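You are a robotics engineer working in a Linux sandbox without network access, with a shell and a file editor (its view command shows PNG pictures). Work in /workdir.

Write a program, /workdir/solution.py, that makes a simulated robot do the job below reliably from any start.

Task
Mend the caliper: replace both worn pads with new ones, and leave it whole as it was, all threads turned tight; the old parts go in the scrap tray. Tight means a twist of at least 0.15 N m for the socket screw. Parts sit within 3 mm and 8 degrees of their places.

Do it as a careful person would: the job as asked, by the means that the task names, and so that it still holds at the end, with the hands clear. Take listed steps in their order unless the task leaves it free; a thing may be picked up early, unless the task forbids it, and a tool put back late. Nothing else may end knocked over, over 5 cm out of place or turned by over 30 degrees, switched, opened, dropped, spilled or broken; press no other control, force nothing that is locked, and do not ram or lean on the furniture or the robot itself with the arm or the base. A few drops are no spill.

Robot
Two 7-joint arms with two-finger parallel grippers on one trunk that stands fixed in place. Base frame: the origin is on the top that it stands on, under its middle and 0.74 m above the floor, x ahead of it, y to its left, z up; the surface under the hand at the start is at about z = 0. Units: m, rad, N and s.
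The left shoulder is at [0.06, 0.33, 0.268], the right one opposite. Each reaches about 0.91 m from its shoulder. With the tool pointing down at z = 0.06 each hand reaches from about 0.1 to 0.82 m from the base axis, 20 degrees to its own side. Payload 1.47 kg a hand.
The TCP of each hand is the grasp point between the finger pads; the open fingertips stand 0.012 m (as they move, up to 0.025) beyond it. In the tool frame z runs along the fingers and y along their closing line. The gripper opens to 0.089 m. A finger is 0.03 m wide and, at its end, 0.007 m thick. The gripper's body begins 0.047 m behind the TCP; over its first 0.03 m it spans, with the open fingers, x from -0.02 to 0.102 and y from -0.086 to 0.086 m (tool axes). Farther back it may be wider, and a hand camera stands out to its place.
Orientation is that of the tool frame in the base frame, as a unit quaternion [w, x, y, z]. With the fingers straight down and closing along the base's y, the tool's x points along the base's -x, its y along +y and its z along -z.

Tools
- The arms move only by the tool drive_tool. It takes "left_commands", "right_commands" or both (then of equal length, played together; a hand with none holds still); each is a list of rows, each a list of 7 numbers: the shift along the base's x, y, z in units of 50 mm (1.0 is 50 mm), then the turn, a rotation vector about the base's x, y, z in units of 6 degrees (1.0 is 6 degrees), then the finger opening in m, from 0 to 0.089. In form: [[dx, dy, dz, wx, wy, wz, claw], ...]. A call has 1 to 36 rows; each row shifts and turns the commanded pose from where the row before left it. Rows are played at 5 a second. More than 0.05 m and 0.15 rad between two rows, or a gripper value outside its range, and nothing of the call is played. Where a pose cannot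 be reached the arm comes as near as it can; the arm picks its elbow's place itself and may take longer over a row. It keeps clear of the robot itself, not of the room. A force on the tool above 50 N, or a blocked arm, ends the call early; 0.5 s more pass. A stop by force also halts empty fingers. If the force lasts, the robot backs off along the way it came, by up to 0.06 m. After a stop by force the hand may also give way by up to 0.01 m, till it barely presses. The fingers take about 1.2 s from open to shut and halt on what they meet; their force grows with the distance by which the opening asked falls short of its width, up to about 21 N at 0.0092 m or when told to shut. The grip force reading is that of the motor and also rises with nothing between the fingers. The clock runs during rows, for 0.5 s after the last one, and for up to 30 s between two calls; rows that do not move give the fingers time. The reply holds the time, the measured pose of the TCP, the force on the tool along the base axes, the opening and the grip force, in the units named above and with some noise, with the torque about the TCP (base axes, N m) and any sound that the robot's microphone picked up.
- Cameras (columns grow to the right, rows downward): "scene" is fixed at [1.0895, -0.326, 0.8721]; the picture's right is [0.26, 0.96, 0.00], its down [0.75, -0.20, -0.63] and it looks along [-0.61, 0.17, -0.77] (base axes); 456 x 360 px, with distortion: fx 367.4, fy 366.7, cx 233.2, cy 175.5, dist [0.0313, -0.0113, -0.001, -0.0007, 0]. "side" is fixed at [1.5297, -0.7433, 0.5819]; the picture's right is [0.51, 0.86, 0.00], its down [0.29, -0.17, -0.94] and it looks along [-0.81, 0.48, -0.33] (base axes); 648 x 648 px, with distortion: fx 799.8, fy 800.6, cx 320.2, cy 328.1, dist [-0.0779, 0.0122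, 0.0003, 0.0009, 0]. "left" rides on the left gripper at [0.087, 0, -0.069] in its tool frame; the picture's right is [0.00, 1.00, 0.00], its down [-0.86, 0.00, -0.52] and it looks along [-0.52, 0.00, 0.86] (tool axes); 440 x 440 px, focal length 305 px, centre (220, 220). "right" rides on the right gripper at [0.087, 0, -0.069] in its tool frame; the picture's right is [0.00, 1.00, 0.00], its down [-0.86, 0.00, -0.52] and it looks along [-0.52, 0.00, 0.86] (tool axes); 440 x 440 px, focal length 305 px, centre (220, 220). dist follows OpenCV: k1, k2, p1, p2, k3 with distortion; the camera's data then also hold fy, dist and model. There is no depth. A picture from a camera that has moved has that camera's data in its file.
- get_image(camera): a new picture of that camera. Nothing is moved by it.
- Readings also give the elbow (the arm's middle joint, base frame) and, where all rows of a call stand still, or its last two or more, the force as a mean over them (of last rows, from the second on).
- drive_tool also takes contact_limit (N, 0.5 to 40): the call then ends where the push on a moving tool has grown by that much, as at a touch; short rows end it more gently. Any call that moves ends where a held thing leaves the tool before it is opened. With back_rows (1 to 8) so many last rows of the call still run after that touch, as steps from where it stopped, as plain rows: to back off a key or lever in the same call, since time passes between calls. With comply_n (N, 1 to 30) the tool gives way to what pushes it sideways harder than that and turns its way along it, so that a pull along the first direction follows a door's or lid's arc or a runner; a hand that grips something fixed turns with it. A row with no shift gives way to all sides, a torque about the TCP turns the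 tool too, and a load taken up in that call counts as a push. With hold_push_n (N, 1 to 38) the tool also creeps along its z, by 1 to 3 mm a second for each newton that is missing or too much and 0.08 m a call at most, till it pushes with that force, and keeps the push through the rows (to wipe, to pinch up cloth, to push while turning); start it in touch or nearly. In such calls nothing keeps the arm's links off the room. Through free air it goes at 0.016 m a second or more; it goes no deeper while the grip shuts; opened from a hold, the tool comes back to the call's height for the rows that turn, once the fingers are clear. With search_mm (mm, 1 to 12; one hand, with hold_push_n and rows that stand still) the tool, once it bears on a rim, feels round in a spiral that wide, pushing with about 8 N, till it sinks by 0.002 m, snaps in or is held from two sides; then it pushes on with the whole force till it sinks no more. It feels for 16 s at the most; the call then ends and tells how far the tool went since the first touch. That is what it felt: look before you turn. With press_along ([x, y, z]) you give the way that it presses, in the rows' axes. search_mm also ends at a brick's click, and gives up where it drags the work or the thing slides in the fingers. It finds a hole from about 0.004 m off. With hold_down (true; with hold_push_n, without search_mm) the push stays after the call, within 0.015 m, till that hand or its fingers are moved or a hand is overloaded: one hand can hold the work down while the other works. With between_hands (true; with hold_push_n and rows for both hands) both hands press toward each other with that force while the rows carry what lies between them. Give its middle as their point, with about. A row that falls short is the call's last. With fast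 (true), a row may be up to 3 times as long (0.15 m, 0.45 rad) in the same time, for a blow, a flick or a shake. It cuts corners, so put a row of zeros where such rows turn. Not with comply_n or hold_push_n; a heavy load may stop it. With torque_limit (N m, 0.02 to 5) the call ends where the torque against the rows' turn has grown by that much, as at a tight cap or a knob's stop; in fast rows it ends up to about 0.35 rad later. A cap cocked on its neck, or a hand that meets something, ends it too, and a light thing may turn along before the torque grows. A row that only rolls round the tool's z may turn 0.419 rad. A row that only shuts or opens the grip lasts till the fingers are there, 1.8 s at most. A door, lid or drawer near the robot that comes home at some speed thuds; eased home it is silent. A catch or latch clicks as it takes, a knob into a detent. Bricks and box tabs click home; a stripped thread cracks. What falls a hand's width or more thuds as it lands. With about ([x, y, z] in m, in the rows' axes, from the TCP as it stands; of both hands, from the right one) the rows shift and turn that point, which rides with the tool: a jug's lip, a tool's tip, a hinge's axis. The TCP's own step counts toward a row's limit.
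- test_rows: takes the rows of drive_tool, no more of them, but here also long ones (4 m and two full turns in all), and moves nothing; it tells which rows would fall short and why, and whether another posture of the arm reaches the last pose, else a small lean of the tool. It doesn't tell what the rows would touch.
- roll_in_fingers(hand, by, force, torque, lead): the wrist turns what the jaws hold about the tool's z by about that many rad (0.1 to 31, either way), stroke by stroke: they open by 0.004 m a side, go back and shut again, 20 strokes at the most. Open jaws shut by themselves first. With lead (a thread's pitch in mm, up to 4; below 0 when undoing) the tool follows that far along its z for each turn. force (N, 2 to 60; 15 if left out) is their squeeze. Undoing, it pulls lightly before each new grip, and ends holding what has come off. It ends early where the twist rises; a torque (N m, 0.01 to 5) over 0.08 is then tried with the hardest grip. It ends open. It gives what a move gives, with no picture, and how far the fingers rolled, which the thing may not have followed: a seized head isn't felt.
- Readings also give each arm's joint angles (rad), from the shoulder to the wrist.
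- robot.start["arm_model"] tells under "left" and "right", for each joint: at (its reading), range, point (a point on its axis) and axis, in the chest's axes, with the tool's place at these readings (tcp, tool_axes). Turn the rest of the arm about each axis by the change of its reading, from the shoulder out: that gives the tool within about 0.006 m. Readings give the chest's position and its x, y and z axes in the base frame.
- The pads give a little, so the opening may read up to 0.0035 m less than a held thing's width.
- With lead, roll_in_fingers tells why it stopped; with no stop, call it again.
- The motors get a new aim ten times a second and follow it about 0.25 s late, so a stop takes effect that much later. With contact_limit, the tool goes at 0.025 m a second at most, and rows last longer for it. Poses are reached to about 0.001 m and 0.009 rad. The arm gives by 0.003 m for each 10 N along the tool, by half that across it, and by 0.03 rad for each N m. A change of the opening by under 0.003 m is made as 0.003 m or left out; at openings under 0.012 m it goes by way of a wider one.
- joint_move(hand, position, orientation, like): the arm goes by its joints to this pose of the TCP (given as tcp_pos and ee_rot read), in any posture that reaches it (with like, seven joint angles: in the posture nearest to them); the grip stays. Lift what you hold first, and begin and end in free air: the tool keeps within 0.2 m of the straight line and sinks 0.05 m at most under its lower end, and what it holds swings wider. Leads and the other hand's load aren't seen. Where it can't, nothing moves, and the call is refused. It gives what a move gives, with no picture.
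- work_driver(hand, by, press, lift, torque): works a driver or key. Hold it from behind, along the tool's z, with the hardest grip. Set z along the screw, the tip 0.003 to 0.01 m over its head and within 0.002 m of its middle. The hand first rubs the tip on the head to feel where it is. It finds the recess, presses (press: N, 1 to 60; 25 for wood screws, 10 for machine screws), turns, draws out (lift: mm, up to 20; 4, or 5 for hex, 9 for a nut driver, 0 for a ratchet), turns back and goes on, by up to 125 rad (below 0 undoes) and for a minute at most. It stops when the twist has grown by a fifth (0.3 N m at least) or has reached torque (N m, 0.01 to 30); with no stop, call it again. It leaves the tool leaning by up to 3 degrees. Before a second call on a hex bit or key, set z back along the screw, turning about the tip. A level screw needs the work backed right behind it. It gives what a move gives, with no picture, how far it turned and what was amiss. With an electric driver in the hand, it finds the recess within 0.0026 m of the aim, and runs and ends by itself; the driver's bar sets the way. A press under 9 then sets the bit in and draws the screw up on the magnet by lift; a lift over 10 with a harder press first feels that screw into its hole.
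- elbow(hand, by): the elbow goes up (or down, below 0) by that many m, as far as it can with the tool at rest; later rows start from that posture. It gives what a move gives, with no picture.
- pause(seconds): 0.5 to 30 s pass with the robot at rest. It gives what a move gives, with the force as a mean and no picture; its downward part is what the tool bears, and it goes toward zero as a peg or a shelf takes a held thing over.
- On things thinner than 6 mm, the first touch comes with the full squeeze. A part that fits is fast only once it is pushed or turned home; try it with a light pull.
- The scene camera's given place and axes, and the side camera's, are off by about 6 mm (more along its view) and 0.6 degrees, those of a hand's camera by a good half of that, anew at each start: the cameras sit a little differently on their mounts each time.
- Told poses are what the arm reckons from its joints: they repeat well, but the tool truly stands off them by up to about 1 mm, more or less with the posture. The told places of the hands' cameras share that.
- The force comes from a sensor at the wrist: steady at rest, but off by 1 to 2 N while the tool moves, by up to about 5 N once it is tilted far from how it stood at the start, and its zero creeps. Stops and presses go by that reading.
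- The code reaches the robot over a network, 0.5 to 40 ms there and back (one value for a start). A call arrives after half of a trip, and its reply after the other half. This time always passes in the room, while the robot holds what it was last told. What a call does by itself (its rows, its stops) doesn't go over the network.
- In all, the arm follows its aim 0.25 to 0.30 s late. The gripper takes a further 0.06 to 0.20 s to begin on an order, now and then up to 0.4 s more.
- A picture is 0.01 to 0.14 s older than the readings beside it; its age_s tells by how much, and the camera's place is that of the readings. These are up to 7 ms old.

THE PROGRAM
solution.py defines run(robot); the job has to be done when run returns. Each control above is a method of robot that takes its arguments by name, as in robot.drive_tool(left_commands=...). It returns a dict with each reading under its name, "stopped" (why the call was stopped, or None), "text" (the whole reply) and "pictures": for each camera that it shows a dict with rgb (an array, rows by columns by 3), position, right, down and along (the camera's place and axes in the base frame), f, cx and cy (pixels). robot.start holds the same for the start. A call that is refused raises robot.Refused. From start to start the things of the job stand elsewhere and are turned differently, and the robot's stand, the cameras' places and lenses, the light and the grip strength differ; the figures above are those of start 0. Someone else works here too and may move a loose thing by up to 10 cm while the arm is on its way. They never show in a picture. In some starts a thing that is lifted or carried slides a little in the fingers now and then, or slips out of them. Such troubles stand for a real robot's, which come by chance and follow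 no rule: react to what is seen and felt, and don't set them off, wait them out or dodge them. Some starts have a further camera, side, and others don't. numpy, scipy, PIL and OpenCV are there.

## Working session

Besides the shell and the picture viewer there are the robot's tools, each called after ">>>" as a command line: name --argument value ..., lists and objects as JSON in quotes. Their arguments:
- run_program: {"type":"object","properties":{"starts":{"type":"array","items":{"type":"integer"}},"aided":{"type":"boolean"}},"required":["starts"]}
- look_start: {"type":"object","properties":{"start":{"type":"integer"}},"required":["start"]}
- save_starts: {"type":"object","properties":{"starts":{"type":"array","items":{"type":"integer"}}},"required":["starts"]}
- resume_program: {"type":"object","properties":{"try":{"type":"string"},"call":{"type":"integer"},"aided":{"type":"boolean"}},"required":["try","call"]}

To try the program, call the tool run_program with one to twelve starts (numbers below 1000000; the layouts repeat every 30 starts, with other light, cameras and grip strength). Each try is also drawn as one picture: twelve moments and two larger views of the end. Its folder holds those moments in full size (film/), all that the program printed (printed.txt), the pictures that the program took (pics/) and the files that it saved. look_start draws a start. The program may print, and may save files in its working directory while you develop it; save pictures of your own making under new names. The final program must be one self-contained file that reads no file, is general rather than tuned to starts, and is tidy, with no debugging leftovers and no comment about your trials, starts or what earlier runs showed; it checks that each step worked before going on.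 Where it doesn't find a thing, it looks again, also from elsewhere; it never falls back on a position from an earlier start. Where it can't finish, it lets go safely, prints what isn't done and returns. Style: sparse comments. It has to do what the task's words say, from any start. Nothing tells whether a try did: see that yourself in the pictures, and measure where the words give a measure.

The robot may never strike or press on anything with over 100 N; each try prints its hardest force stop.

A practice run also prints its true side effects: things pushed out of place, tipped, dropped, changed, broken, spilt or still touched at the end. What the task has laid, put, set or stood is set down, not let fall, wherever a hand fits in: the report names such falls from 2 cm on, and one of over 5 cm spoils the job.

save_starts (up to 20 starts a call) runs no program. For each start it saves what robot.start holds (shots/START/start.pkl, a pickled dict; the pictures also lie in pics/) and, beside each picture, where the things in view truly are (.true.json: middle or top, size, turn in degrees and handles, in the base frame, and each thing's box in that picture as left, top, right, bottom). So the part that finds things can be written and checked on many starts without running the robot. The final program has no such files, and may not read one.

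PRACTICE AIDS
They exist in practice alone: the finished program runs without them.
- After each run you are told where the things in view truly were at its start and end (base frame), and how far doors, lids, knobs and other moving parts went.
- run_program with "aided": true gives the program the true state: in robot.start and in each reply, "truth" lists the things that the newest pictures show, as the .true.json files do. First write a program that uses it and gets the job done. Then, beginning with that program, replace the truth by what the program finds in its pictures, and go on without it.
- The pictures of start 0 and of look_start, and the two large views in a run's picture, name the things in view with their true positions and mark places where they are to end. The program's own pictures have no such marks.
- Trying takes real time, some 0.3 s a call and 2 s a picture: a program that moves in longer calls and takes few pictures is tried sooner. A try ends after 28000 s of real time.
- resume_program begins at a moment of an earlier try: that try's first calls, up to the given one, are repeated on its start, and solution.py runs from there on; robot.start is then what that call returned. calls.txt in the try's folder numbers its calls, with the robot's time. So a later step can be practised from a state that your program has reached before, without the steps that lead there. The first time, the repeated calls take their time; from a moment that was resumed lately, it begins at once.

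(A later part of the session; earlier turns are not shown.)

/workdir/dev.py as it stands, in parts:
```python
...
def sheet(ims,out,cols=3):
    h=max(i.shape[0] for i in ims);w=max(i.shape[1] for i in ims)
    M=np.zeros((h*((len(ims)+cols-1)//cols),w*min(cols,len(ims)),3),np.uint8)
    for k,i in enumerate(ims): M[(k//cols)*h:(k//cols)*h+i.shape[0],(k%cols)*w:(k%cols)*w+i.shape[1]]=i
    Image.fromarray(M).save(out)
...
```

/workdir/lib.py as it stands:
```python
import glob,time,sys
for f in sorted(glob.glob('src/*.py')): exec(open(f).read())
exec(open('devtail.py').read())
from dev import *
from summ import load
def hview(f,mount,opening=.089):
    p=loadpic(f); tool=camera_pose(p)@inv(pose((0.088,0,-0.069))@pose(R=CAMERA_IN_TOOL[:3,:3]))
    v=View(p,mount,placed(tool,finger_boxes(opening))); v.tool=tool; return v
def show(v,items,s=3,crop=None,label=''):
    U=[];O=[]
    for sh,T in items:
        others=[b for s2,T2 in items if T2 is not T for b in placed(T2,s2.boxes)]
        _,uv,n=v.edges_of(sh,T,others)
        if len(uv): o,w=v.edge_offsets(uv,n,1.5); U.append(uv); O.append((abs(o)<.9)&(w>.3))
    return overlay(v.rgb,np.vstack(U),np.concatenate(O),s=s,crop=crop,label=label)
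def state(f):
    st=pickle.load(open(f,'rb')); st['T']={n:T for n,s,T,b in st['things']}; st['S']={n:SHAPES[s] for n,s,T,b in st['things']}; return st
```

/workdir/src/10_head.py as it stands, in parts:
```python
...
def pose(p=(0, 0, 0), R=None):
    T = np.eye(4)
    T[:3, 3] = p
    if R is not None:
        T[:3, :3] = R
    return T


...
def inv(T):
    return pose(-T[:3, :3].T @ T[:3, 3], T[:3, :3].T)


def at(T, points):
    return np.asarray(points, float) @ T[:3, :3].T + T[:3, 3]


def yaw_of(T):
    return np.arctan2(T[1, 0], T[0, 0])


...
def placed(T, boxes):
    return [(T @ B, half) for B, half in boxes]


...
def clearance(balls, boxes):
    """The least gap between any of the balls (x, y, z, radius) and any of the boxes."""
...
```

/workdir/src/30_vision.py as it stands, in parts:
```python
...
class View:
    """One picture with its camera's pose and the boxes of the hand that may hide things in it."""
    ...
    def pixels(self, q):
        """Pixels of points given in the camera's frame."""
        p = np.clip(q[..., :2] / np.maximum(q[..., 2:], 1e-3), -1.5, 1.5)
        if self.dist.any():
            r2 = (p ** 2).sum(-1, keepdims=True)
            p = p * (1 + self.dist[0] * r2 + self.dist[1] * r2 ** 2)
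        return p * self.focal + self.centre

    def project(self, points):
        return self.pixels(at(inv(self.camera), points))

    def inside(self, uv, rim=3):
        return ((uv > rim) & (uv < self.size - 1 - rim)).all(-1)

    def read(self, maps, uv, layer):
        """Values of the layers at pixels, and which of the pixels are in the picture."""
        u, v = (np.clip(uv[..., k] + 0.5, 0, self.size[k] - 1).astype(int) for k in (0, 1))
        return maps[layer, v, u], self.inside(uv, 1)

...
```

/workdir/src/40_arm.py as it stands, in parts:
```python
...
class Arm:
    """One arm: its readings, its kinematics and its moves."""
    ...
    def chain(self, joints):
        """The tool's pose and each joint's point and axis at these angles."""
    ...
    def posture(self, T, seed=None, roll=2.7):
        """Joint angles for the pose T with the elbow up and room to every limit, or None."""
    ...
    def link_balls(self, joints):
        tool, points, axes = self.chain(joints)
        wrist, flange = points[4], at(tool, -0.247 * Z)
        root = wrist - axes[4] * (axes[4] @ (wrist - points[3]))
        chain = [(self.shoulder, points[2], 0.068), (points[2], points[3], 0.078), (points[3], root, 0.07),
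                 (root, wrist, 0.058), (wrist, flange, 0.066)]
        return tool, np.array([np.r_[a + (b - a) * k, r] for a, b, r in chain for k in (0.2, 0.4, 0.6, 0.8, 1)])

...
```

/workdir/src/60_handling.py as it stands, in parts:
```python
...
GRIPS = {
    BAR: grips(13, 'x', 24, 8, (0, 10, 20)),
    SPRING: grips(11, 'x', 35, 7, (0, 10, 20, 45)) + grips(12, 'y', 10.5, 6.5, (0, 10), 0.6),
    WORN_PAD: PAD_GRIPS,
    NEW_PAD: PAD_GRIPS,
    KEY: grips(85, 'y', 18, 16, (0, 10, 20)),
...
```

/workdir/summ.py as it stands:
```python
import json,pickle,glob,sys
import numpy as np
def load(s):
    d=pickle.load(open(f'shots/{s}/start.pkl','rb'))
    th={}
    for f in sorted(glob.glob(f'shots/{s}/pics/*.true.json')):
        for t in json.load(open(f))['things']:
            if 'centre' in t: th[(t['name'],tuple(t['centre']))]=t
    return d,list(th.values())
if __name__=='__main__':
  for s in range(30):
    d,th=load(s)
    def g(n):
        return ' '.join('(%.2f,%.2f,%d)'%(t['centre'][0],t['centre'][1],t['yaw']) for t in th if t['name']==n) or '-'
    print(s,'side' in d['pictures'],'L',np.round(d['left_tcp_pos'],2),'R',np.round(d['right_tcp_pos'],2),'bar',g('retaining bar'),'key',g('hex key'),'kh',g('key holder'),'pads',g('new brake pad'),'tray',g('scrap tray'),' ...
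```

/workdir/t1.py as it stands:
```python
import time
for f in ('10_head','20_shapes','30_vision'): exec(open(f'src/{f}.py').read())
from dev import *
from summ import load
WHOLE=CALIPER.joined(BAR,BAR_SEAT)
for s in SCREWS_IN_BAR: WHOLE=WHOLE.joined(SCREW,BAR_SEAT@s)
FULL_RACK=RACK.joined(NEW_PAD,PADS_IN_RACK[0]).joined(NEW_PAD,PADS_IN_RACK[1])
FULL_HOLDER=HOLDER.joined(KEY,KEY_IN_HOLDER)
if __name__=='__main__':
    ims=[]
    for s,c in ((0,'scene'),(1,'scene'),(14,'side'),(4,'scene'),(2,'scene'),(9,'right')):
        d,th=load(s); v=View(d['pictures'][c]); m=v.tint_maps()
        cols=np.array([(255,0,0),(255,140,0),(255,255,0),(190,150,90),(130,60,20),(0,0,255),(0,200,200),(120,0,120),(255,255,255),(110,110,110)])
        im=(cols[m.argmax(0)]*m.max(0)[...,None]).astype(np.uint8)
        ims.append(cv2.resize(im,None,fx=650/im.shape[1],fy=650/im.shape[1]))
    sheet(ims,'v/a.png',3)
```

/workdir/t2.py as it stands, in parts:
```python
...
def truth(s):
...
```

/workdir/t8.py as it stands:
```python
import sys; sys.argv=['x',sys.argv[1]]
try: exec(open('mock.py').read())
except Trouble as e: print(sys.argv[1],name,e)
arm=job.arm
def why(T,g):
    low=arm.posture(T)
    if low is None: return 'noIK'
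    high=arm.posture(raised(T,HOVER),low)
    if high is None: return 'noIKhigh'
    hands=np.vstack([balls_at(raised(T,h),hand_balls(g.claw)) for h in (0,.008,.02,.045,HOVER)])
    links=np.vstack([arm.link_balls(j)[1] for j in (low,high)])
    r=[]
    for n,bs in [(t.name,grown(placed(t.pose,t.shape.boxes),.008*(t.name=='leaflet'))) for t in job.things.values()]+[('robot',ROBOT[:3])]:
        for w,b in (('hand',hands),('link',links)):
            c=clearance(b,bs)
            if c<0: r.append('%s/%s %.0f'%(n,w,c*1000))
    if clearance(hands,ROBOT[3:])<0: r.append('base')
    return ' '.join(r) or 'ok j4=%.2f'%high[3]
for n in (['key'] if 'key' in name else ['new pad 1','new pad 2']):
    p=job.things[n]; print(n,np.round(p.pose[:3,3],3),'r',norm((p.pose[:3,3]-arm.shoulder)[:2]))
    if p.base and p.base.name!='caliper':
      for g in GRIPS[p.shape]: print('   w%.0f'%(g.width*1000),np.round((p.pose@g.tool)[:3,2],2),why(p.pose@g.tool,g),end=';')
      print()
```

```bash
cd /workdir && for s in 18 19 25 27; do echo == $s; python3 t8.py $s 2>&1 | head -40; done
```

```text
== 18
18 take the key the key cannot be worked on the screws
key [ 0.712 -0.56   0.006] r 0.691356140928827
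   w18 [-0.13 -0.31 -0.94] noIKhigh;   w18 [-0.07 -0.16 -0.98] noIKhigh;   w18 [ 0.  0. -1.] leaflet/link -12;   w18 [ 0.07  0.16 -0.98] leaflet/link -13;   w18 [ 0.13  0.31 -0.94] leaflet/link -14;   w18 [ 0.13  0.31 -0.94] leaflet/link -14;   w18 [ 0.07  0.16 -0.98] leaflet/link -13;   w18 [ 0.  0. -1.] leaflet/link -12;   w18 [-0.07 -0.16 -0.98] noIKhigh;   w18 [-0.13 -0.31 -0.94] noIKhigh;
== 19
19 fit new pad 1 no grip suits the new pad 1
new pad 1 [ 0.771 -0.356  0.006] r 0.710867435688678
   w30 [-0.28 -0.59 -0.76] noIK;   w30 [-0.18 -0.39 -0.9 ] noIK;   w30 [-0.11 -0.25 -0.96] noIK;   w30 [-0.04 -0.09 -1.  ] noIK;   w30 [ 0.03  0.07 -1.  ] noIKhigh;   w30 [ 0.1   0.22 -0.97] leaflet/link -12;   w30 [ 0.17  0.37 -0.91] leaflet/link -11;   w30 [ 0.24  0.51 -0.83] leaflet/link -11;   w30 [ 0.32  0.69 -0.65] leaflet/link -13;   w30 [ 0.32  0.69 -0.65] leaflet/link -13;   w30 [ 0.24  0.51 -0.83] leaflet/link -11;   w30 [ 0.17  0.37 -0.91] leaflet/link -11;   w30 [ 0.1   0.22 -0.97] leaflet/link -12;   w30 [ 0.03  0.07 -1.  ] noIKhigh;   w30 [-0.04 -0.09 -1.  ] noIK;   w30 [-0.11 -0.25 -0.96] noIK;   w30 [-0.18 -0.39 -0.9 ] noIK;   w30 [-0.28 -0.59 -0.76] noIK;   w5 [-0.2   0.17 -0.96] noIK;   w5 [-0.09  0.13 -0.99] noIK;   w5 [ 0.03  0.07 -1.  ] noIKhigh;   w5 [ 0.16  0.01 -0.99] leaflet/link -7;   w5 [ 0.27 -0.04 -0.96] leaflet/link -2;   w5 [ 0.27 -0.04 -0.96] noIKhigh;   w5 [ 0.16  0.01 -0.99] noIK;   w5 [ 0.03  0.07 -1.  ] noIK;   w5 [-0.09  0.13 -0.99] noIK;   w5 [-0.2   0.17 -0.96] noIK;
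new pad 2 [ 0.75  -0.401  0.006] r 0.6931618939315165
   w30 [-0.28 -0.59 -0.76] noIK;   w30 [-0.18 -0.39 -0.9 ] noIK;   w30 [-0.11 -0.25 -0.96] noIK;   w30 [-0.04 -0.09 -1.  ] noIKhigh;   w30 [ 0.03  0.07 -1.  ] leaflet/link -11;   w30 [ 0.1   0.22 -0.97] leaflet/link -10;   w30 [ 0.17  0.37 -0.91] leaflet/link -9;   w30 [ 0.24  0.51 -0.83] leaflet/link -10;   w30 [ 0.32  0.69 -0.65] leaflet/link -12;   w30 [ 0.32  0.69 -0.65] leaflet/link -12;   w30 [ 0.24  0.51 -0.83] leaflet/link -10;   w30 [ 0.17  0.37 -0.91] leaflet/link -9;   w30 [ 0.1   0.22 -0.97] leaflet/link -10;   w30 [ 0.03  0.07 -1.  ] leaflet/link -11;   w30 [-0.04 -0.09 -1.  ] noIKhigh;   w30 [-0.11 -0.25 -0.96] noIK;   w30 [-0.18 -0.39 -0.9 ] noIK;   w30 [-0.28 -0.59 -0.76] noIK;   w5 [-0.2   0.17 -0.96] noIK;   w5 [-0.09  0.13 -0.99] noIK;   w5 [ 0.03  0.07 -1.  ] leaflet/link -11;   w5 [ 0.16  0.01 -0.99] leaflet/link -4;   w5 [ 0.27 -0.04 -0.96] ok j4=1.44;   w5 [ 0.27 -0.04 -0.96] noIK;   w5 [ 0.16  0.01 -0.99] noIK;   w5 [ 0.03  0.07 -1.  ] noIK;   w5 [-0.09  0.13 -0.99] noIK;   w5 [-0.2   0.17 -0.96] noIK;
== 25
25 fit new pad 1 no grip suits the new pad 1
new pad 1 [ 0.806 -0.307  0.006] r 0.7466582954350601
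   w30 [-0.6  -0.24 -0.76] noIK;   w30 [-0.4  -0.16 -0.9 ] noIK;   w30 [-0.25 -0.1  -0.96] noIK;   w30 [-0.09 -0.04 -1.  ] noIK;   w30 [ 0.07  0.03 -1.  ] noIK;   w30 [ 0.23  0.09 -0.97] leaflet/link -17;   w30 [ 0.38  0.15 -0.91] leaflet/link -10;   w30 [ 0.52  0.21 -0.83] leaflet/link -7;   w30 [ 0.7   0.28 -0.65] leaflet/link -6;   w30 [ 0.7   0.28 -0.65] leaflet/link -7;   w30 [ 0.52  0.21 -0.83] leaflet/link -7;   w30 [ 0.38  0.15 -0.91] leaflet/link -10;   w30 [ 0.23  0.09 -0.97] noIKhigh;   w30 [ 0.07  0.03 -1.  ] noIK;   w30 [-0.09 -0.04 -1.  ] noIK;   w30 [-0.25 -0.1  -0.96] noIK;   w30 [-0.4  -0.16 -0.9 ] noIK;   w30 [-0.6  -0.24 -0.76] noIK;   w5 [-0.03  0.27 -0.96] noIK;   w5 [ 0.02  0.16 -0.99] noIK;   w5 [ 0.07  0.03 -1.  ] noIK;   w5 [ 0.12 -0.1  -0.99] noIKhigh;   w5 [ 0.16 -0.21 -0.96] noIKhigh;   w5 [ 0.16 -0.21 -0.96] noIKhigh;   w5 [ 0.12 -0.1  -0.99] noIKhigh;   w5 [ 0.07  0.03 -1.  ] noIK;   w5 [ 0.02  0.16 -0.99] noIK;   w5 [-0.03  0.27 -0.96] noIK;
new pad 2 [ 0.76  -0.326  0.006] r 0.7005156432851876
   w30 [-0.6  -0.24 -0.76] noIK;   w30 [-0.4  -0.16 -0.9 ] noIK;   w30 [-0.25 -0.1  -0.96] noIK;   w30 [-0.09 -0.04 -1.  ] noIK;   w30 [ 0.07  0.03 -1.  ] leaflet/link -14;   w30 [ 0.23  0.09 -0.97] leaflet/link -6;   w30 [ 0.38  0.15 -0.91] leaflet/link -2;   w30 [ 0.52  0.21 -0.83] ok j4=1.74;   w30 [ 0.7   0.28 -0.65] ok j4=1.81;   w30 [ 0.7   0.28 -0.65] ok j4=1.81;   w30 [ 0.52  0.21 -0.83] ok j4=1.74;   w30 [ 0.38  0.15 -0.91] leaflet/link -2;   w30 [ 0.23  0.09 -0.97] leaflet/link -6;   w30 [ 0.07  0.03 -1.  ] noIK;   w30 [-0.09 -0.04 -1.  ] noIK;   w30 [-0.25 -0.1  -0.96] noIK;   w30 [-0.4  -0.16 -0.9 ] noIK;   w30 [-0.6  -0.24 -0.76] noIK;   w5 [-0.03  0.27 -0.96] noIKhigh;   w5 [ 0.02  0.16 -0.99] leaflet/link -18;   w5 [ 0.07  0.03 -1.  ]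 leaflet/link -14;   w5 [ 0.12 -0.1  -0.99] leaflet/link -11;   w5 [ 0.16 -0.21 -0.96] leaflet/link -9;   w5 [ 0.16 -0.21 -0.96] leaflet/link -9;   w5 [ 0.12 -0.1  -0.99] leaflet/link -11;   w5 [ 0.07  0.03 -1.  ] leaflet/link -14;   w5 [ 0.02  0.16 -0.99] leaflet/link -18;   w5 [-0.03  0.27 -0.96] noIKhigh;
== 27
27 fit new pad 1 no grip suits the new pad 1
new pad 1 [ 0.774 -0.3    0.006] r 0.7145084370692779
   w30 [-0.21 -0.62 -0.76] noIK;   w30 [-0.14 -0.41 -0.9 ] noIK;   w30 [-0.09 -0.26 -0.96] noIK;   w30 [-0.03 -0.09 -1.  ] noIK;   w30 [ 0.02  0.07 -1.  ] noIKhigh;   w30 [ 0.08  0.23 -0.97] leaflet/link -19;   w30 [ 0.13  0.39 -0.91] leaflet/link -17;   w30 [ 0.18  0.53 -0.83] leaflet/link -17;   w30 [ 0.25  0.72 -0.65] leaflet/link -18;   w30 [ 0.25  0.72 -0.65] leaflet/link -18;   w30 [ 0.18  0.53 -0.83] leaflet/link -17;   w30 [ 0.13  0.39 -0.91] leaflet/link -17;   w30 [ 0.08  0.23 -0.97] leaflet/link -19;   w30 [ 0.02  0.07 -1.  ] noIKhigh;   w30 [-0.03 -0.09 -1.  ] noIK;   w30 [-0.09 -0.26 -0.96] noIK;   w30 [-0.14 -0.41 -0.9 ] noIK;   w30 [-0.21 -0.62 -0.76] noIK;   w5 [-0.22  0.15 -0.96] noIK;   w5 [-0.11  0.12 -0.99] noIK;   w5 [ 0.02  0.07 -1.  ] noIKhigh;   w5 [ 0.16  0.02 -0.99] leaflet/link -14;   w5 [ 0.27 -0.02 -0.96] leaflet/link -8;   w5 [ 0.27 -0.02 -0.96] noIK;   w5 [ 0.16  0.02 -0.99] noIK;   w5 [ 0.02  0.07 -1.  ] noIK;   w5 [-0.11  0.12 -0.99] noIK;   w5 [-0.22  0.15 -0.96] noIK;
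new pad 2 [ 0.758 -0.346  0.006] r 0.697967610214288
   w30 [-0.21 -0.62 -0.76] noIK;   w30 [-0.14 -0.41 -0.9 ] noIK;   w30 [-0.09 -0.26 -0.96] noIK;   w30 [-0.03 -0.09 -1.  ] noIKhigh;   w30 [ 0.02  0.07 -1.  ] leaflet/link -18;   w30 [ 0.08  0.23 -0.97] leaflet/link -16;   w30 [ 0.13  0.39 -0.91] leaflet/link -14;   w30 [ 0.18  0.53 -0.83] leaflet/link -14;   w30 [ 0.25  0.72 -0.65] leaflet/link -16;   w30 [ 0.25  0.72 -0.65] leaflet/link -16;   w30 [ 0.18  0.53 -0.83] leaflet/link -14;   w30 [ 0.13  0.39 -0.91] leaflet/link -14;   w30 [ 0.08  0.23 -0.97] leaflet/link -15;   w30 [ 0.02  0.07 -1.  ] leaflet/link -18;   w30 [-0.03 -0.09 -1.  ] noIKhigh;   w30 [-0.09 -0.26 -0.96] noIK;   w30 [-0.14 -0.41 -0.9 ] noIK;   w30 [-0.21 -0.62 -0.76] noIK;   w5 [-0.22  0.15 -0.96] noIK;   w5 [-0.11  0.12 -0.99] noIK;   w5 [ 0.02  0.07 -1.  ] leaflet/link -18;   w5 [ 0.16  0.02 -0.99] leaflet/link -10;   w5 [ 0.27 -0.02 -0.96] leaflet/link -5;   w5 [ 0.27 -0.02 -0.96] noIK;   w5 [ 0.16  0.02 -0.99] noIK;   w5 [ 0.02  0.07 -1.  ] noIK;   w5 [-0.11  0.12 -0.99] noIK;   w5 [-0.22  0.15 -0.96] noIK;
```

```bash
cd /workdir && cat > t10.py <<'E'
import sys; S=sys.argv[1]; sys.argv=['x',S]
try: exec(open('mock.py').read())
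except Trouble as e: print(S,name,e)
arm=job.arm; L=job.things['leaflet']
print('leaflet',L.pose[:3,3],np.degrees(yaw_of(L.pose)),'top',at(L.pose,[(-.21,.055,.265),(.21,.055,.265)]))
p=job.things['key' if 'key' in name else 'new pad 1']
for g in GRIPS[p.shape]:
    q=arm.posture(p.pose@g.tool)
    if q is None: continue
    b=arm.link_balls(q)[1]; c=np.array([clearance(x[None],placed(L.pose,L.shape.boxes)) for x in b])
    k=c.argmin(); print(np.round(q,2),k,np.round(b[k],3),np.round(c[k]*1000), np.round(c*1000).astype(int)[:16])
print(np.round(arm.chain(q)[1],3))
E
for s in 18 19 25 27; do python3 t10.py $s | cut -c1-220 | head -16; done; ls shots/19/pics
```

```text
18 take the key the key cannot be worked on the screws
leaflet [ 0.299 -0.537  0.   ] 121.0 top [[ 0.36   -0.7453  0.265 ]
 [ 0.1437 -0.3853  0.265 ]]
[-0.23  1.02 -0.    0.88 -0.36  1.32 -1.3 ] 0 [ 0.109 -0.341  0.299  0.068] -2.0 [ -2   6  47  93 140 126 122 119 117 114 134 146 159 172 185 217]
[-0.28  0.97 -0.    0.95 -0.18  1.25 -1.39] 0 [ 0.106 -0.343  0.301  0.068] -1.0 [ -1   8  49  94 140 126 121 118 114 111 132 145 158 171 185 210]
[-0.34  0.94  0.    1.   -0.    1.2  -1.51] 0 [ 0.105 -0.346  0.302  0.068] -1.0 [ -1   8  49  93 138 123 119 114 110 107 128 141 154 168 182 202]
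[-0.39  0.94  0.    1.01  0.19  1.2  -1.63] 0 [ 0.104 -0.348  0.303  0.068] -1.0 [ -1   7  47  90 134 118 113 108 104 100 121 134 148 162 176 191]
[-0.45  0.95  0.    1.    0.37  1.23 -1.75] 0 [ 0.103 -0.351  0.302  0.068] -3.0 [ -3   5  43  84 126 110 105  99  94  89 111 124 138 152 166 178]
[-0.45  0.95  0.    1.    0.37  1.23  1.39] 0 [ 0.103 -0.351  0.302  0.068] -3.0 [ -3   5  43  84 126 110 105  99  94  89 111 124 138 152 165 177]
[-0.39  0.94  0.    1.01  0.19  1.2   1.51] 0 [ 0.104 -0.348  0.303  0.068] -1.0 [ -1   7  47  90 134 118 113 108 104  99 121 134 148 162 176 191]
[-0.34  0.94 -0.    1.    0.    1.2   1.63] 0 [ 0.105 -0.346  0.302  0.068] -1.0 [ -1   8  49  93 138 123 118 114 110 106 127 141 154 168 182 201]
[-0.28  0.97 -0.    0.95 -0.18  1.25  1.75] 0 [ 0.106 -0.344  0.301  0.068] -1.0 [ -1   8  49  94 140 126 121 118 114 111 132 145 158 171 185 210]
[-0.23  1.02 -0.    0.88 -0.35  1.32  1.84] 0 [ 0.109 -0.341  0.299  0.068] -2.0 [ -2   6  47  93 140 126 122 119 117 114 134 146 159 172 185 217]
[[ 0.06  -0.33   0.268]
 [ 0.06  -0.33   0.268]
 [ 0.303 -0.386  0.422]
19 fit new pad 1 no grip suits the new pad 1
leaflet [ 0.344 -0.472  0.   ] 137.0 top [[ 0.4601 -0.6554  0.265 ]
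 [ 0.1529 -0.369   0.265 ]]
[-0.07  1.02  0.    0.9   0.08  1.19 -1.23] 0 [ 0.11  -0.333  0.299  0.068] -3.0 [ -3   5  45  88 131 116 112 108 104 101 121 134 146 159 172 197]
[-0.12  0.95  0.    1.06  0.27  1.07 -1.37] 0 [ 0.107 -0.336  0.302  0.068] -0.0 [  0   9  49  93 136 121 116 112 107 103 124 138 151 165 178 192]
[-0.16  0.91  0.    1.16  0.49  1.01 -1.55] 0 [ 0.106 -0.338  0.304  0.068] 1.0 [  1  11  51  94 138 122 117 112 107 103 124 137 151 164 178 185]
[-0.21  0.9   0.    1.21  0.71  1.   -1.73] 0 [ 0.105 -0.34   0.304  0.068] 1.0 [  1  11  50  93 136 120 114 108 103  98 119 133 146 160 173 174]
[-0.28  0.93  0.    1.24  1.01  1.08 -1.97] 0 [ 0.105 -0.343  0.303  0.068] -2.0 [ -2   7  44  84 124 108 101  95  89  83 104 117 130 143 157 150]
[-0.28  0.93  0.    1.24  1.01  1.08  1.17] 0 [ 0.105 -0.343  0.303  0.068] -1.0 [ -1   7  44  84 125 108 101  95  89  83 104 117 130 144 157 150]
[-0.21  0.9   0.    1.21  0.71  1.    1.42] 0 [ 0.105 -0.34   0.304  0.068] 1.0 [  1  11  50  93 136 120 114 108 103  98 119 133 146 160 173 174]
[-0.16  0.91  0.    1.16  0.49  1.01  1.6 ] 0 [ 0.106 -0.338  0.304  0.068] 1.0 [  1  11  51  94 138 122 117 112 107 103 124 137 151 164 178 185]
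[-0.12  0.95  0.    1.06  0.27  1.07  1.77] 0 [ 0.107 -0.336  0.302  0.068] -0.0 [  0   9  49  93 136 121 116 112 107 103 124 138 151 165 178 192]
[-0.07  1.02  0.    0.9   0.07  1.19  1.92] 0 [ 0.11  -0.333  0.299  0.068] -3.0 [ -3   5  44  87 131 116 112 108 104 101 121 134 146 159 172 197]
[-0.07  1.02  0.    0.9   0.08  1.19  0.34] 0 [ 0.11  -0.333  0.299  0.068] -3.0 [ -3   5  45  88 131 117 112 108 105 102 122 134 147 160 173 197]
[-0.05  0.86  0.    1.22  0.02  0.9   0.38] 0 [ 0.105 -0.332  0.306  0.068] 6.0 [  6  19  61 107 155 140 136 132 128 124 146 160 173 187 201 212]
[-0.04  0.78 -0.    1.41 -0.05  0.68  0.45] 0 [ 0.101 -0.332  0.31   0.068] 10.0 [ 10  27  69 118 167 152 148 144 141 137 159 173 187 200 214 218]
25 fit new pad 1 no grip suits the new pad 1
leaflet [ 0.342 -0.447  0.   ] 133.0 top [[ 0.445  -0.6381  0.265 ]
 [ 0.1586 -0.3309  0.265 ]]
[ 0.    0.95  0.    1.1   0.12  0.87 -0.45] 0 [ 0.108 -0.33   0.302  0.068] -5.0 [ -5   4  43  88 134 120 115 111 107 104 126 139 153 167 181 201]
[-0.    0.84  0.    1.37  0.29  0.56 -0.6 ] 0 [ 0.103 -0.33   0.307  0.068] 1.0 [  1  15  56 102 150 135 131 127 123 119 141 155 169 183 198 204]
[ 0.02  0.78  0.    1.53  0.66  0.33 -0.94] 0 [ 0.101 -0.329  0.31   0.068] 4.0 [  4  20  62 109 159 144 139 135 131 128 150 164 177 191 205 205]
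[ 0.04  0.77  0.    1.56  1.62  0.26 -1.86] 0 [ 0.101 -0.329  0.31   0.068] 5.0 [  5  21  63 111 161 147 142 138 135 131 153 167 181 195 209 208]
[0.04 0.77 0.   1.56 1.62 0.26 1.29] 0 [ 0.101 -0.329  0.31   0.068] 5.0 [  5  21  63 111 161 147 142 138 135 131 153 167 181 195 208 208]
[0.02 0.78 0.   1.53 0.66 0.33 2.2 ] 0 [ 0.101 -0.329  0.31   0.068] 4.0 [  4  20  62 109 159 144 139 135 131 128 150 164 177 191 205 205]
[-0.    0.84  0.    1.37  0.29  0.56  2.54] 0 [ 0.103 -0.33   0.307  0.068] 1.0 [  1  15  56 102 150 135 131 126 123 119 141 155 169 183 198 204]
[0.   0.95 0.   1.1  0.12 0.87 2.69] 0 [ 0.108 -0.33   0.302  0.068] -5.0 [ -5   4  43  88 134 120 115 111 107 104 126 139 153 167 181 201]
[ 0.06  1.12 -0.    0.75 -0.12  1.16  1.29] 0 [ 0.113 -0.327  0.294  0.068] -14.0 [-14 -12  27  72 118 104 101  98  96  94 112 124 135 148 160 200]
[ 0.09  1.06 -0.    0.88 -0.26  1.07  1.4 ] 0 [ 0.111 -0.325  0.297  0.068] -11.0 [-11  -6  35  81 129 115 112 109 106 104 124 137 149 162 176 211]
[ 0.09  1.05 -0.    0.89 -0.26  1.07 -1.74] 0 [ 0.111 -0.325  0.297  0.068] -10.0 [-10  -6  35  82 130 116 112 109 107 105 125 137 150 163 176 212]
[ 0.06  1.11 -0.    0.76 -0.12  1.16 -1.85] 0 [ 0.112 -0.327  0.294  0.068] -14.0 [-14 -12  27  72 119 105 101  98  96  94 113 124 136 148 161 200]
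27 fit new pad 1 no grip suits the new pad 1
leaflet [ 0.333 -0.461  0.   ] 129.0 top [[ 0.4224 -0.6588  0.265 ]
 [ 0.1581 -0.3324  0.265 ]]
[ 0.01  1.06  0.    0.84  0.08  1.22 -1.25] 0 [ 0.111 -0.329  0.297  0.068] -12.0 [-12  -7  33  78 126 112 108 105 102 100 120 132 145 158 171 207]
[-0.04  0.98  0.    1.01  0.27  1.1  -1.39] 0 [ 0.108 -0.332  0.301  0.068] -8.0 [ -8   1  40  84 131 117 112 108 105 102 123 137 150 164 178 204]
[-0.08  0.94  0.    1.1   0.48  1.04 -1.56] 0 [ 0.107 -0.334  0.302  0.068] -5.0 [ -5   5  43  87 133 118 113 108 104 101 123 136 150 164 179 196]
[-0.13  0.93  0.    1.16  0.7   1.04 -1.73] 0 [ 0.107 -0.336  0.303  0.068] -5.0 [ -5   6  43  85 130 115 110 105 100  96 118 132 146 160 174 186]
[-0.2   0.96  0.    1.18  0.99  1.12 -1.96] 0 [ 0.107 -0.34   0.301  0.068] -6.0 [ -6   3  37  77 119 103  98  92  87  82 104 117 131 145 159 165]
[-0.2   0.96  0.    1.19  0.99  1.12  1.18] 0 [ 0.107 -0.34   0.301  0.068] -6.0 [ -6   4  37  77 119 103  98  92  87  82 104 117 131 145 159 165]
[-0.13  0.93  0.    1.16  0.7   1.04  1.41] 0 [ 0.107 -0.336  0.303  0.068] -5.0 [ -5   6  43  85 130 115 110 105 100  96 118 132 146 160 174 186]
[-0.08  0.94  0.    1.11  0.48  1.04  1.58] 0 [ 0.107 -0.334  0.302  0.068] -5.0 [ -5   5  43  87 133 118 113 108 104 101 123 136 150 165 179 196]
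[-0.04  0.98  0.    1.01  0.27  1.1   1.75] 0 [ 0.108 -0.332  0.301  0.068] -7.0 [ -7   1  40  85 131 117 112 109 105 102 123 137 151 164 178 204]
[0.01 1.05 0.   0.85 0.07 1.22 1.89] 0 [ 0.111 -0.329  0.297  0.068] -12.0 [-12  -6  33  79 126 112 108 105 102 100 120 132 145 158 171 207]
[0.01 1.05 0.   0.84 0.08 1.22 0.32] 0 [ 0.111 -0.329  0.297  0.068] -12.0 [-12  -6  33  79 126 112 108 105 102 100 120 132 145 158 171 207]
[0.03 0.88 0.   1.19 0.03 0.92 0.35] 0 [ 0.105 -0.329  0.305  0.068] -2.0 [ -2  10  52  99 149 135 131 127 124 121 143 157 172 186 201 221]
[ 0.04  0.79 -0.    1.39 -0.04  0.69  0.41] 0 [ 0.102 -0.328  0.309  0.068] 3.0 [  3  19  62 110 161 147 143 139 136 133 156 170 185 199 214 225]
000_left.json
000_left.png
000_left.true.json
000_right.json
000_right.png
000_right.true.json
000_scene.json
000_scene.png
000_scene.true.json
000_side.json
000_side.png
000_side.true.jsonTraceback (most recent call last):
  File "/workdir/t10.py", line 12, in <module>
    print(np.round(arm.chain(q)[1],3))
                   ~~~~~~~~~^^^
  File "<string>", line 69, in chain
TypeError: unsupported operand type(s) for -: 'NoneType' and 'float'
Traceback (most recent call last):
  File "/workdir/t10.py", line 12, in <module>
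    print(np.round(arm.chain(q)[1],3))
                   ~~~~~~~~~^^^
  File "<string>", line 69, in chain
TypeError: unsupported operand type(s) for -: 'NoneType' and 'float'
Traceback (most recent call last):
  File "/workdir/t10.py", line 12, in <module>
    print(np.round(arm.chain(q)[1],3))
                   ~~~~~~~~~^^^
  File "<string>", line 69, in chain
TypeError: unsupported operand type(s) for -: 'NoneType' and 'float'
```

```bash
cd /workdir && cat dev.py | head -40; cat > t11.py <<'E'
from lib import *
import t2
class Fake:
    def __init__(s,st): s.start=st
ims=[]
for s in (27,25,0,14):
    d,o=t2.truth(s)
    for cam in ('side','scene'):
        if cam not in d['pictures']: continue
        v=View(d['pictures'][cam]); S=4
        a=Arm(Fake(d),'right'); _,b=a.link_balls(a.joints)
        im=cv2.resize(v.rgb,None,fx=S,fy=S,interpolation=cv2.INTER_CUBIC)
        for x in b:
            q=at(inv(v.camera),x[:3]); uv=v.pixels(q); cv2.circle(im,tuple(((uv+.5)*S).astype(int)),int(x[3]/q[2]*v.focal[0]*S),(0,255,0),1)
        c=((v.project(a.shoulder+[0.03,0,0.03])+.5)*S).astype(int); H=int(v.focal[0]*S*.2)
        im=cv2.copyMakeBorder(im,H,H,H,H,0)[c[1]:c[1]+2*H,c[0]:c[0]+2*H]
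        ims.append(cv2.resize(im,(560,560),interpolation=cv2.INTER_AREA))
sheet(ims[:6],'v/a.png',3)
E
python3 t11.py
```

```text
import json,glob,pickle,numpy as np,cv2
from PIL import Image
def loadpic(f):
    d=json.load(open(f[:-4]+'.json'))
    d={k:(np.array(v) if isinstance(v,list) else v) for k,v in d.items()}
    d['rgb']=np.array(Image.open(f).convert('RGB')); return d
def sheet(ims,out,cols=3):
    h=max(i.shape[0] for i in ims);w=max(i.shape[1] for i in ims)
    M=np.zeros((h*((len(ims)+cols-1)//cols),w*min(cols,len(ims)),3),np.uint8)
    for k,i in enumerate(ims): M[(k//cols)*h:(k//cols)*h+i.shape[0],(k%cols)*w:(k%cols)*w+i.shape[1]]=i
    Image.fromarray(M).save(out)
def overlay(rgb,uv,ok=None,s=2,crop=None,label=''):
    im=cv2.resize(rgb,None,fx=s,fy=s,interpolation=cv2.INTER_CUBIC)
    for i,p in enumerate(uv):
        if np.all(np.abs(p)<2000):
            cv2.circle(im,(int(round(((p[0]+.5)*s-.5)*8)),int(round(((p[1]+.5)*s-.5)*8))),8,(0,255,0) if ok is None or ok[i] else (255,0,255),-1,cv2.LINE_AA,3)
    if crop is not None:
        x0,y0,x1,y1=[int(c*s) for c in crop]; im=im[max(y0,0):y1,max(x0,0):x1].copy()
    cv2.putText(im,label,(3,14),0,0.5,(0,255,255),1)
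    return im
```

View /workdir/v/a.png

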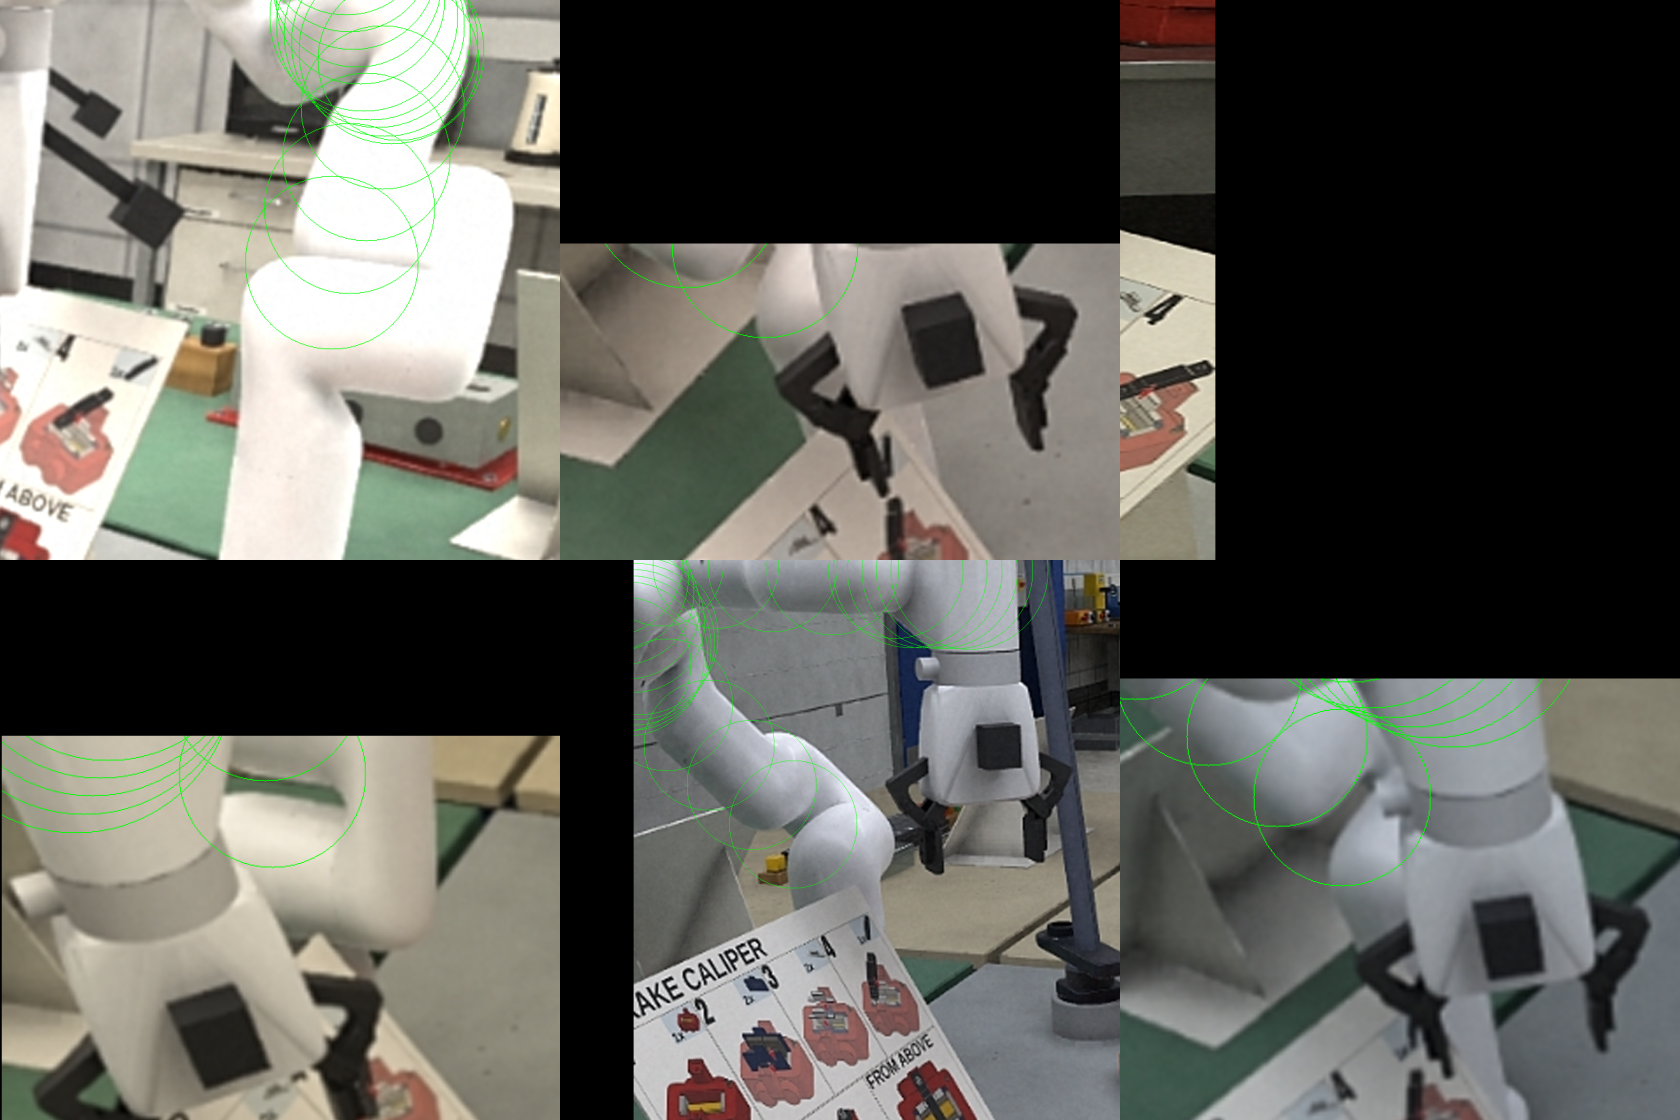

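```bash
cd /workdir && cat > t11.py <<'E'
from lib import *
import t2
class Fake:
    def __init__(s,st): s.start=st
def balls(self,joints):
        tool, points, axes = self.chain(joints)
        wrist, flange = points[4], at(tool, -0.247 * Z)
        root = wrist - axes[4] * (axes[4] @ (wrist - points[3]))
        side, out = axes[1] * 0.11, (points[2] - self.shoulder) * 0.42
        way = [self.shoulder, self.shoulder + side, self.shoulder + side + out, self.shoulder + out, points[2], points[3], root, wrist, flange]
        radii = (0.053, 0.053, 0.053, 0.05, 0.078, 0.07, 0.058, 0.066)
        return np.array([np.r_[a + (b - a) * k, r] for a, b, r in zip(way, way[1:], radii) for k in ( 0.5, 1)])
ims=[]
for s in range(30):
    d,o=t2.truth(s)
    if 'side' not in d['pictures']: continue
    v=View(d['pictures']['side']); S=2
    im=cv2.resize(v.rgb,None,fx=S,fy=S,interpolation=cv2.INTER_CUBIC); n=0
    for side in ('left','right'):
        a=Arm(Fake(d),side); b=balls(a,a.joints)
        n+=v.inside(v.project(b[:,:3])).sum()
        for x in b:
            q=at(inv(v.camera),x[:3]); uv=v.pixels(q); cv2.circle(im,tuple(((uv+.5)*S).astype(int)),int(x[3]/q[2]*v.focal[0]*S),(0,255,0),1)
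    ims.append((n,s,cv2.resize(im[:int(im.shape[0]*.6)],(900,540),interpolation=cv2.INTER_AREA)))
ims.sort(key=lambda x:-x[0]); print([x[:2] for x in ims])
sheet([x[2] for x in ims[:4]],'v/a.png',2)
E
python3 t11.py
```

```text
[(np.int64(32), 1), (np.int64(32), 2), (np.int64(32), 4), (np.int64(32), 7), (np.int64(32), 11), (np.int64(32), 13), (np.int64(32), 15), (np.int64(32), 21), (np.int64(32), 23), (np.int64(32), 26), (np.int64(32), 28), (np.int64(29), 12), (np.int64(27), 0), (np.int64(27), 6), (np.int64(26), 9), (np.int64(21), 22), (np.int64(19), 3), (np.int64(19), 18), (np.int64(19), 27), (np.int64(17), 19), (np.int64(16), 17), (np.int64(16), 29), (np.int64(14), 24), (np.int64(13), 14), (np.int64(7), 5), (np.int64(2), 10), (np.int64(2), 16), (np.int64(2), 25), (np.int64(0), 8), (np.int64(0), 20)]
```

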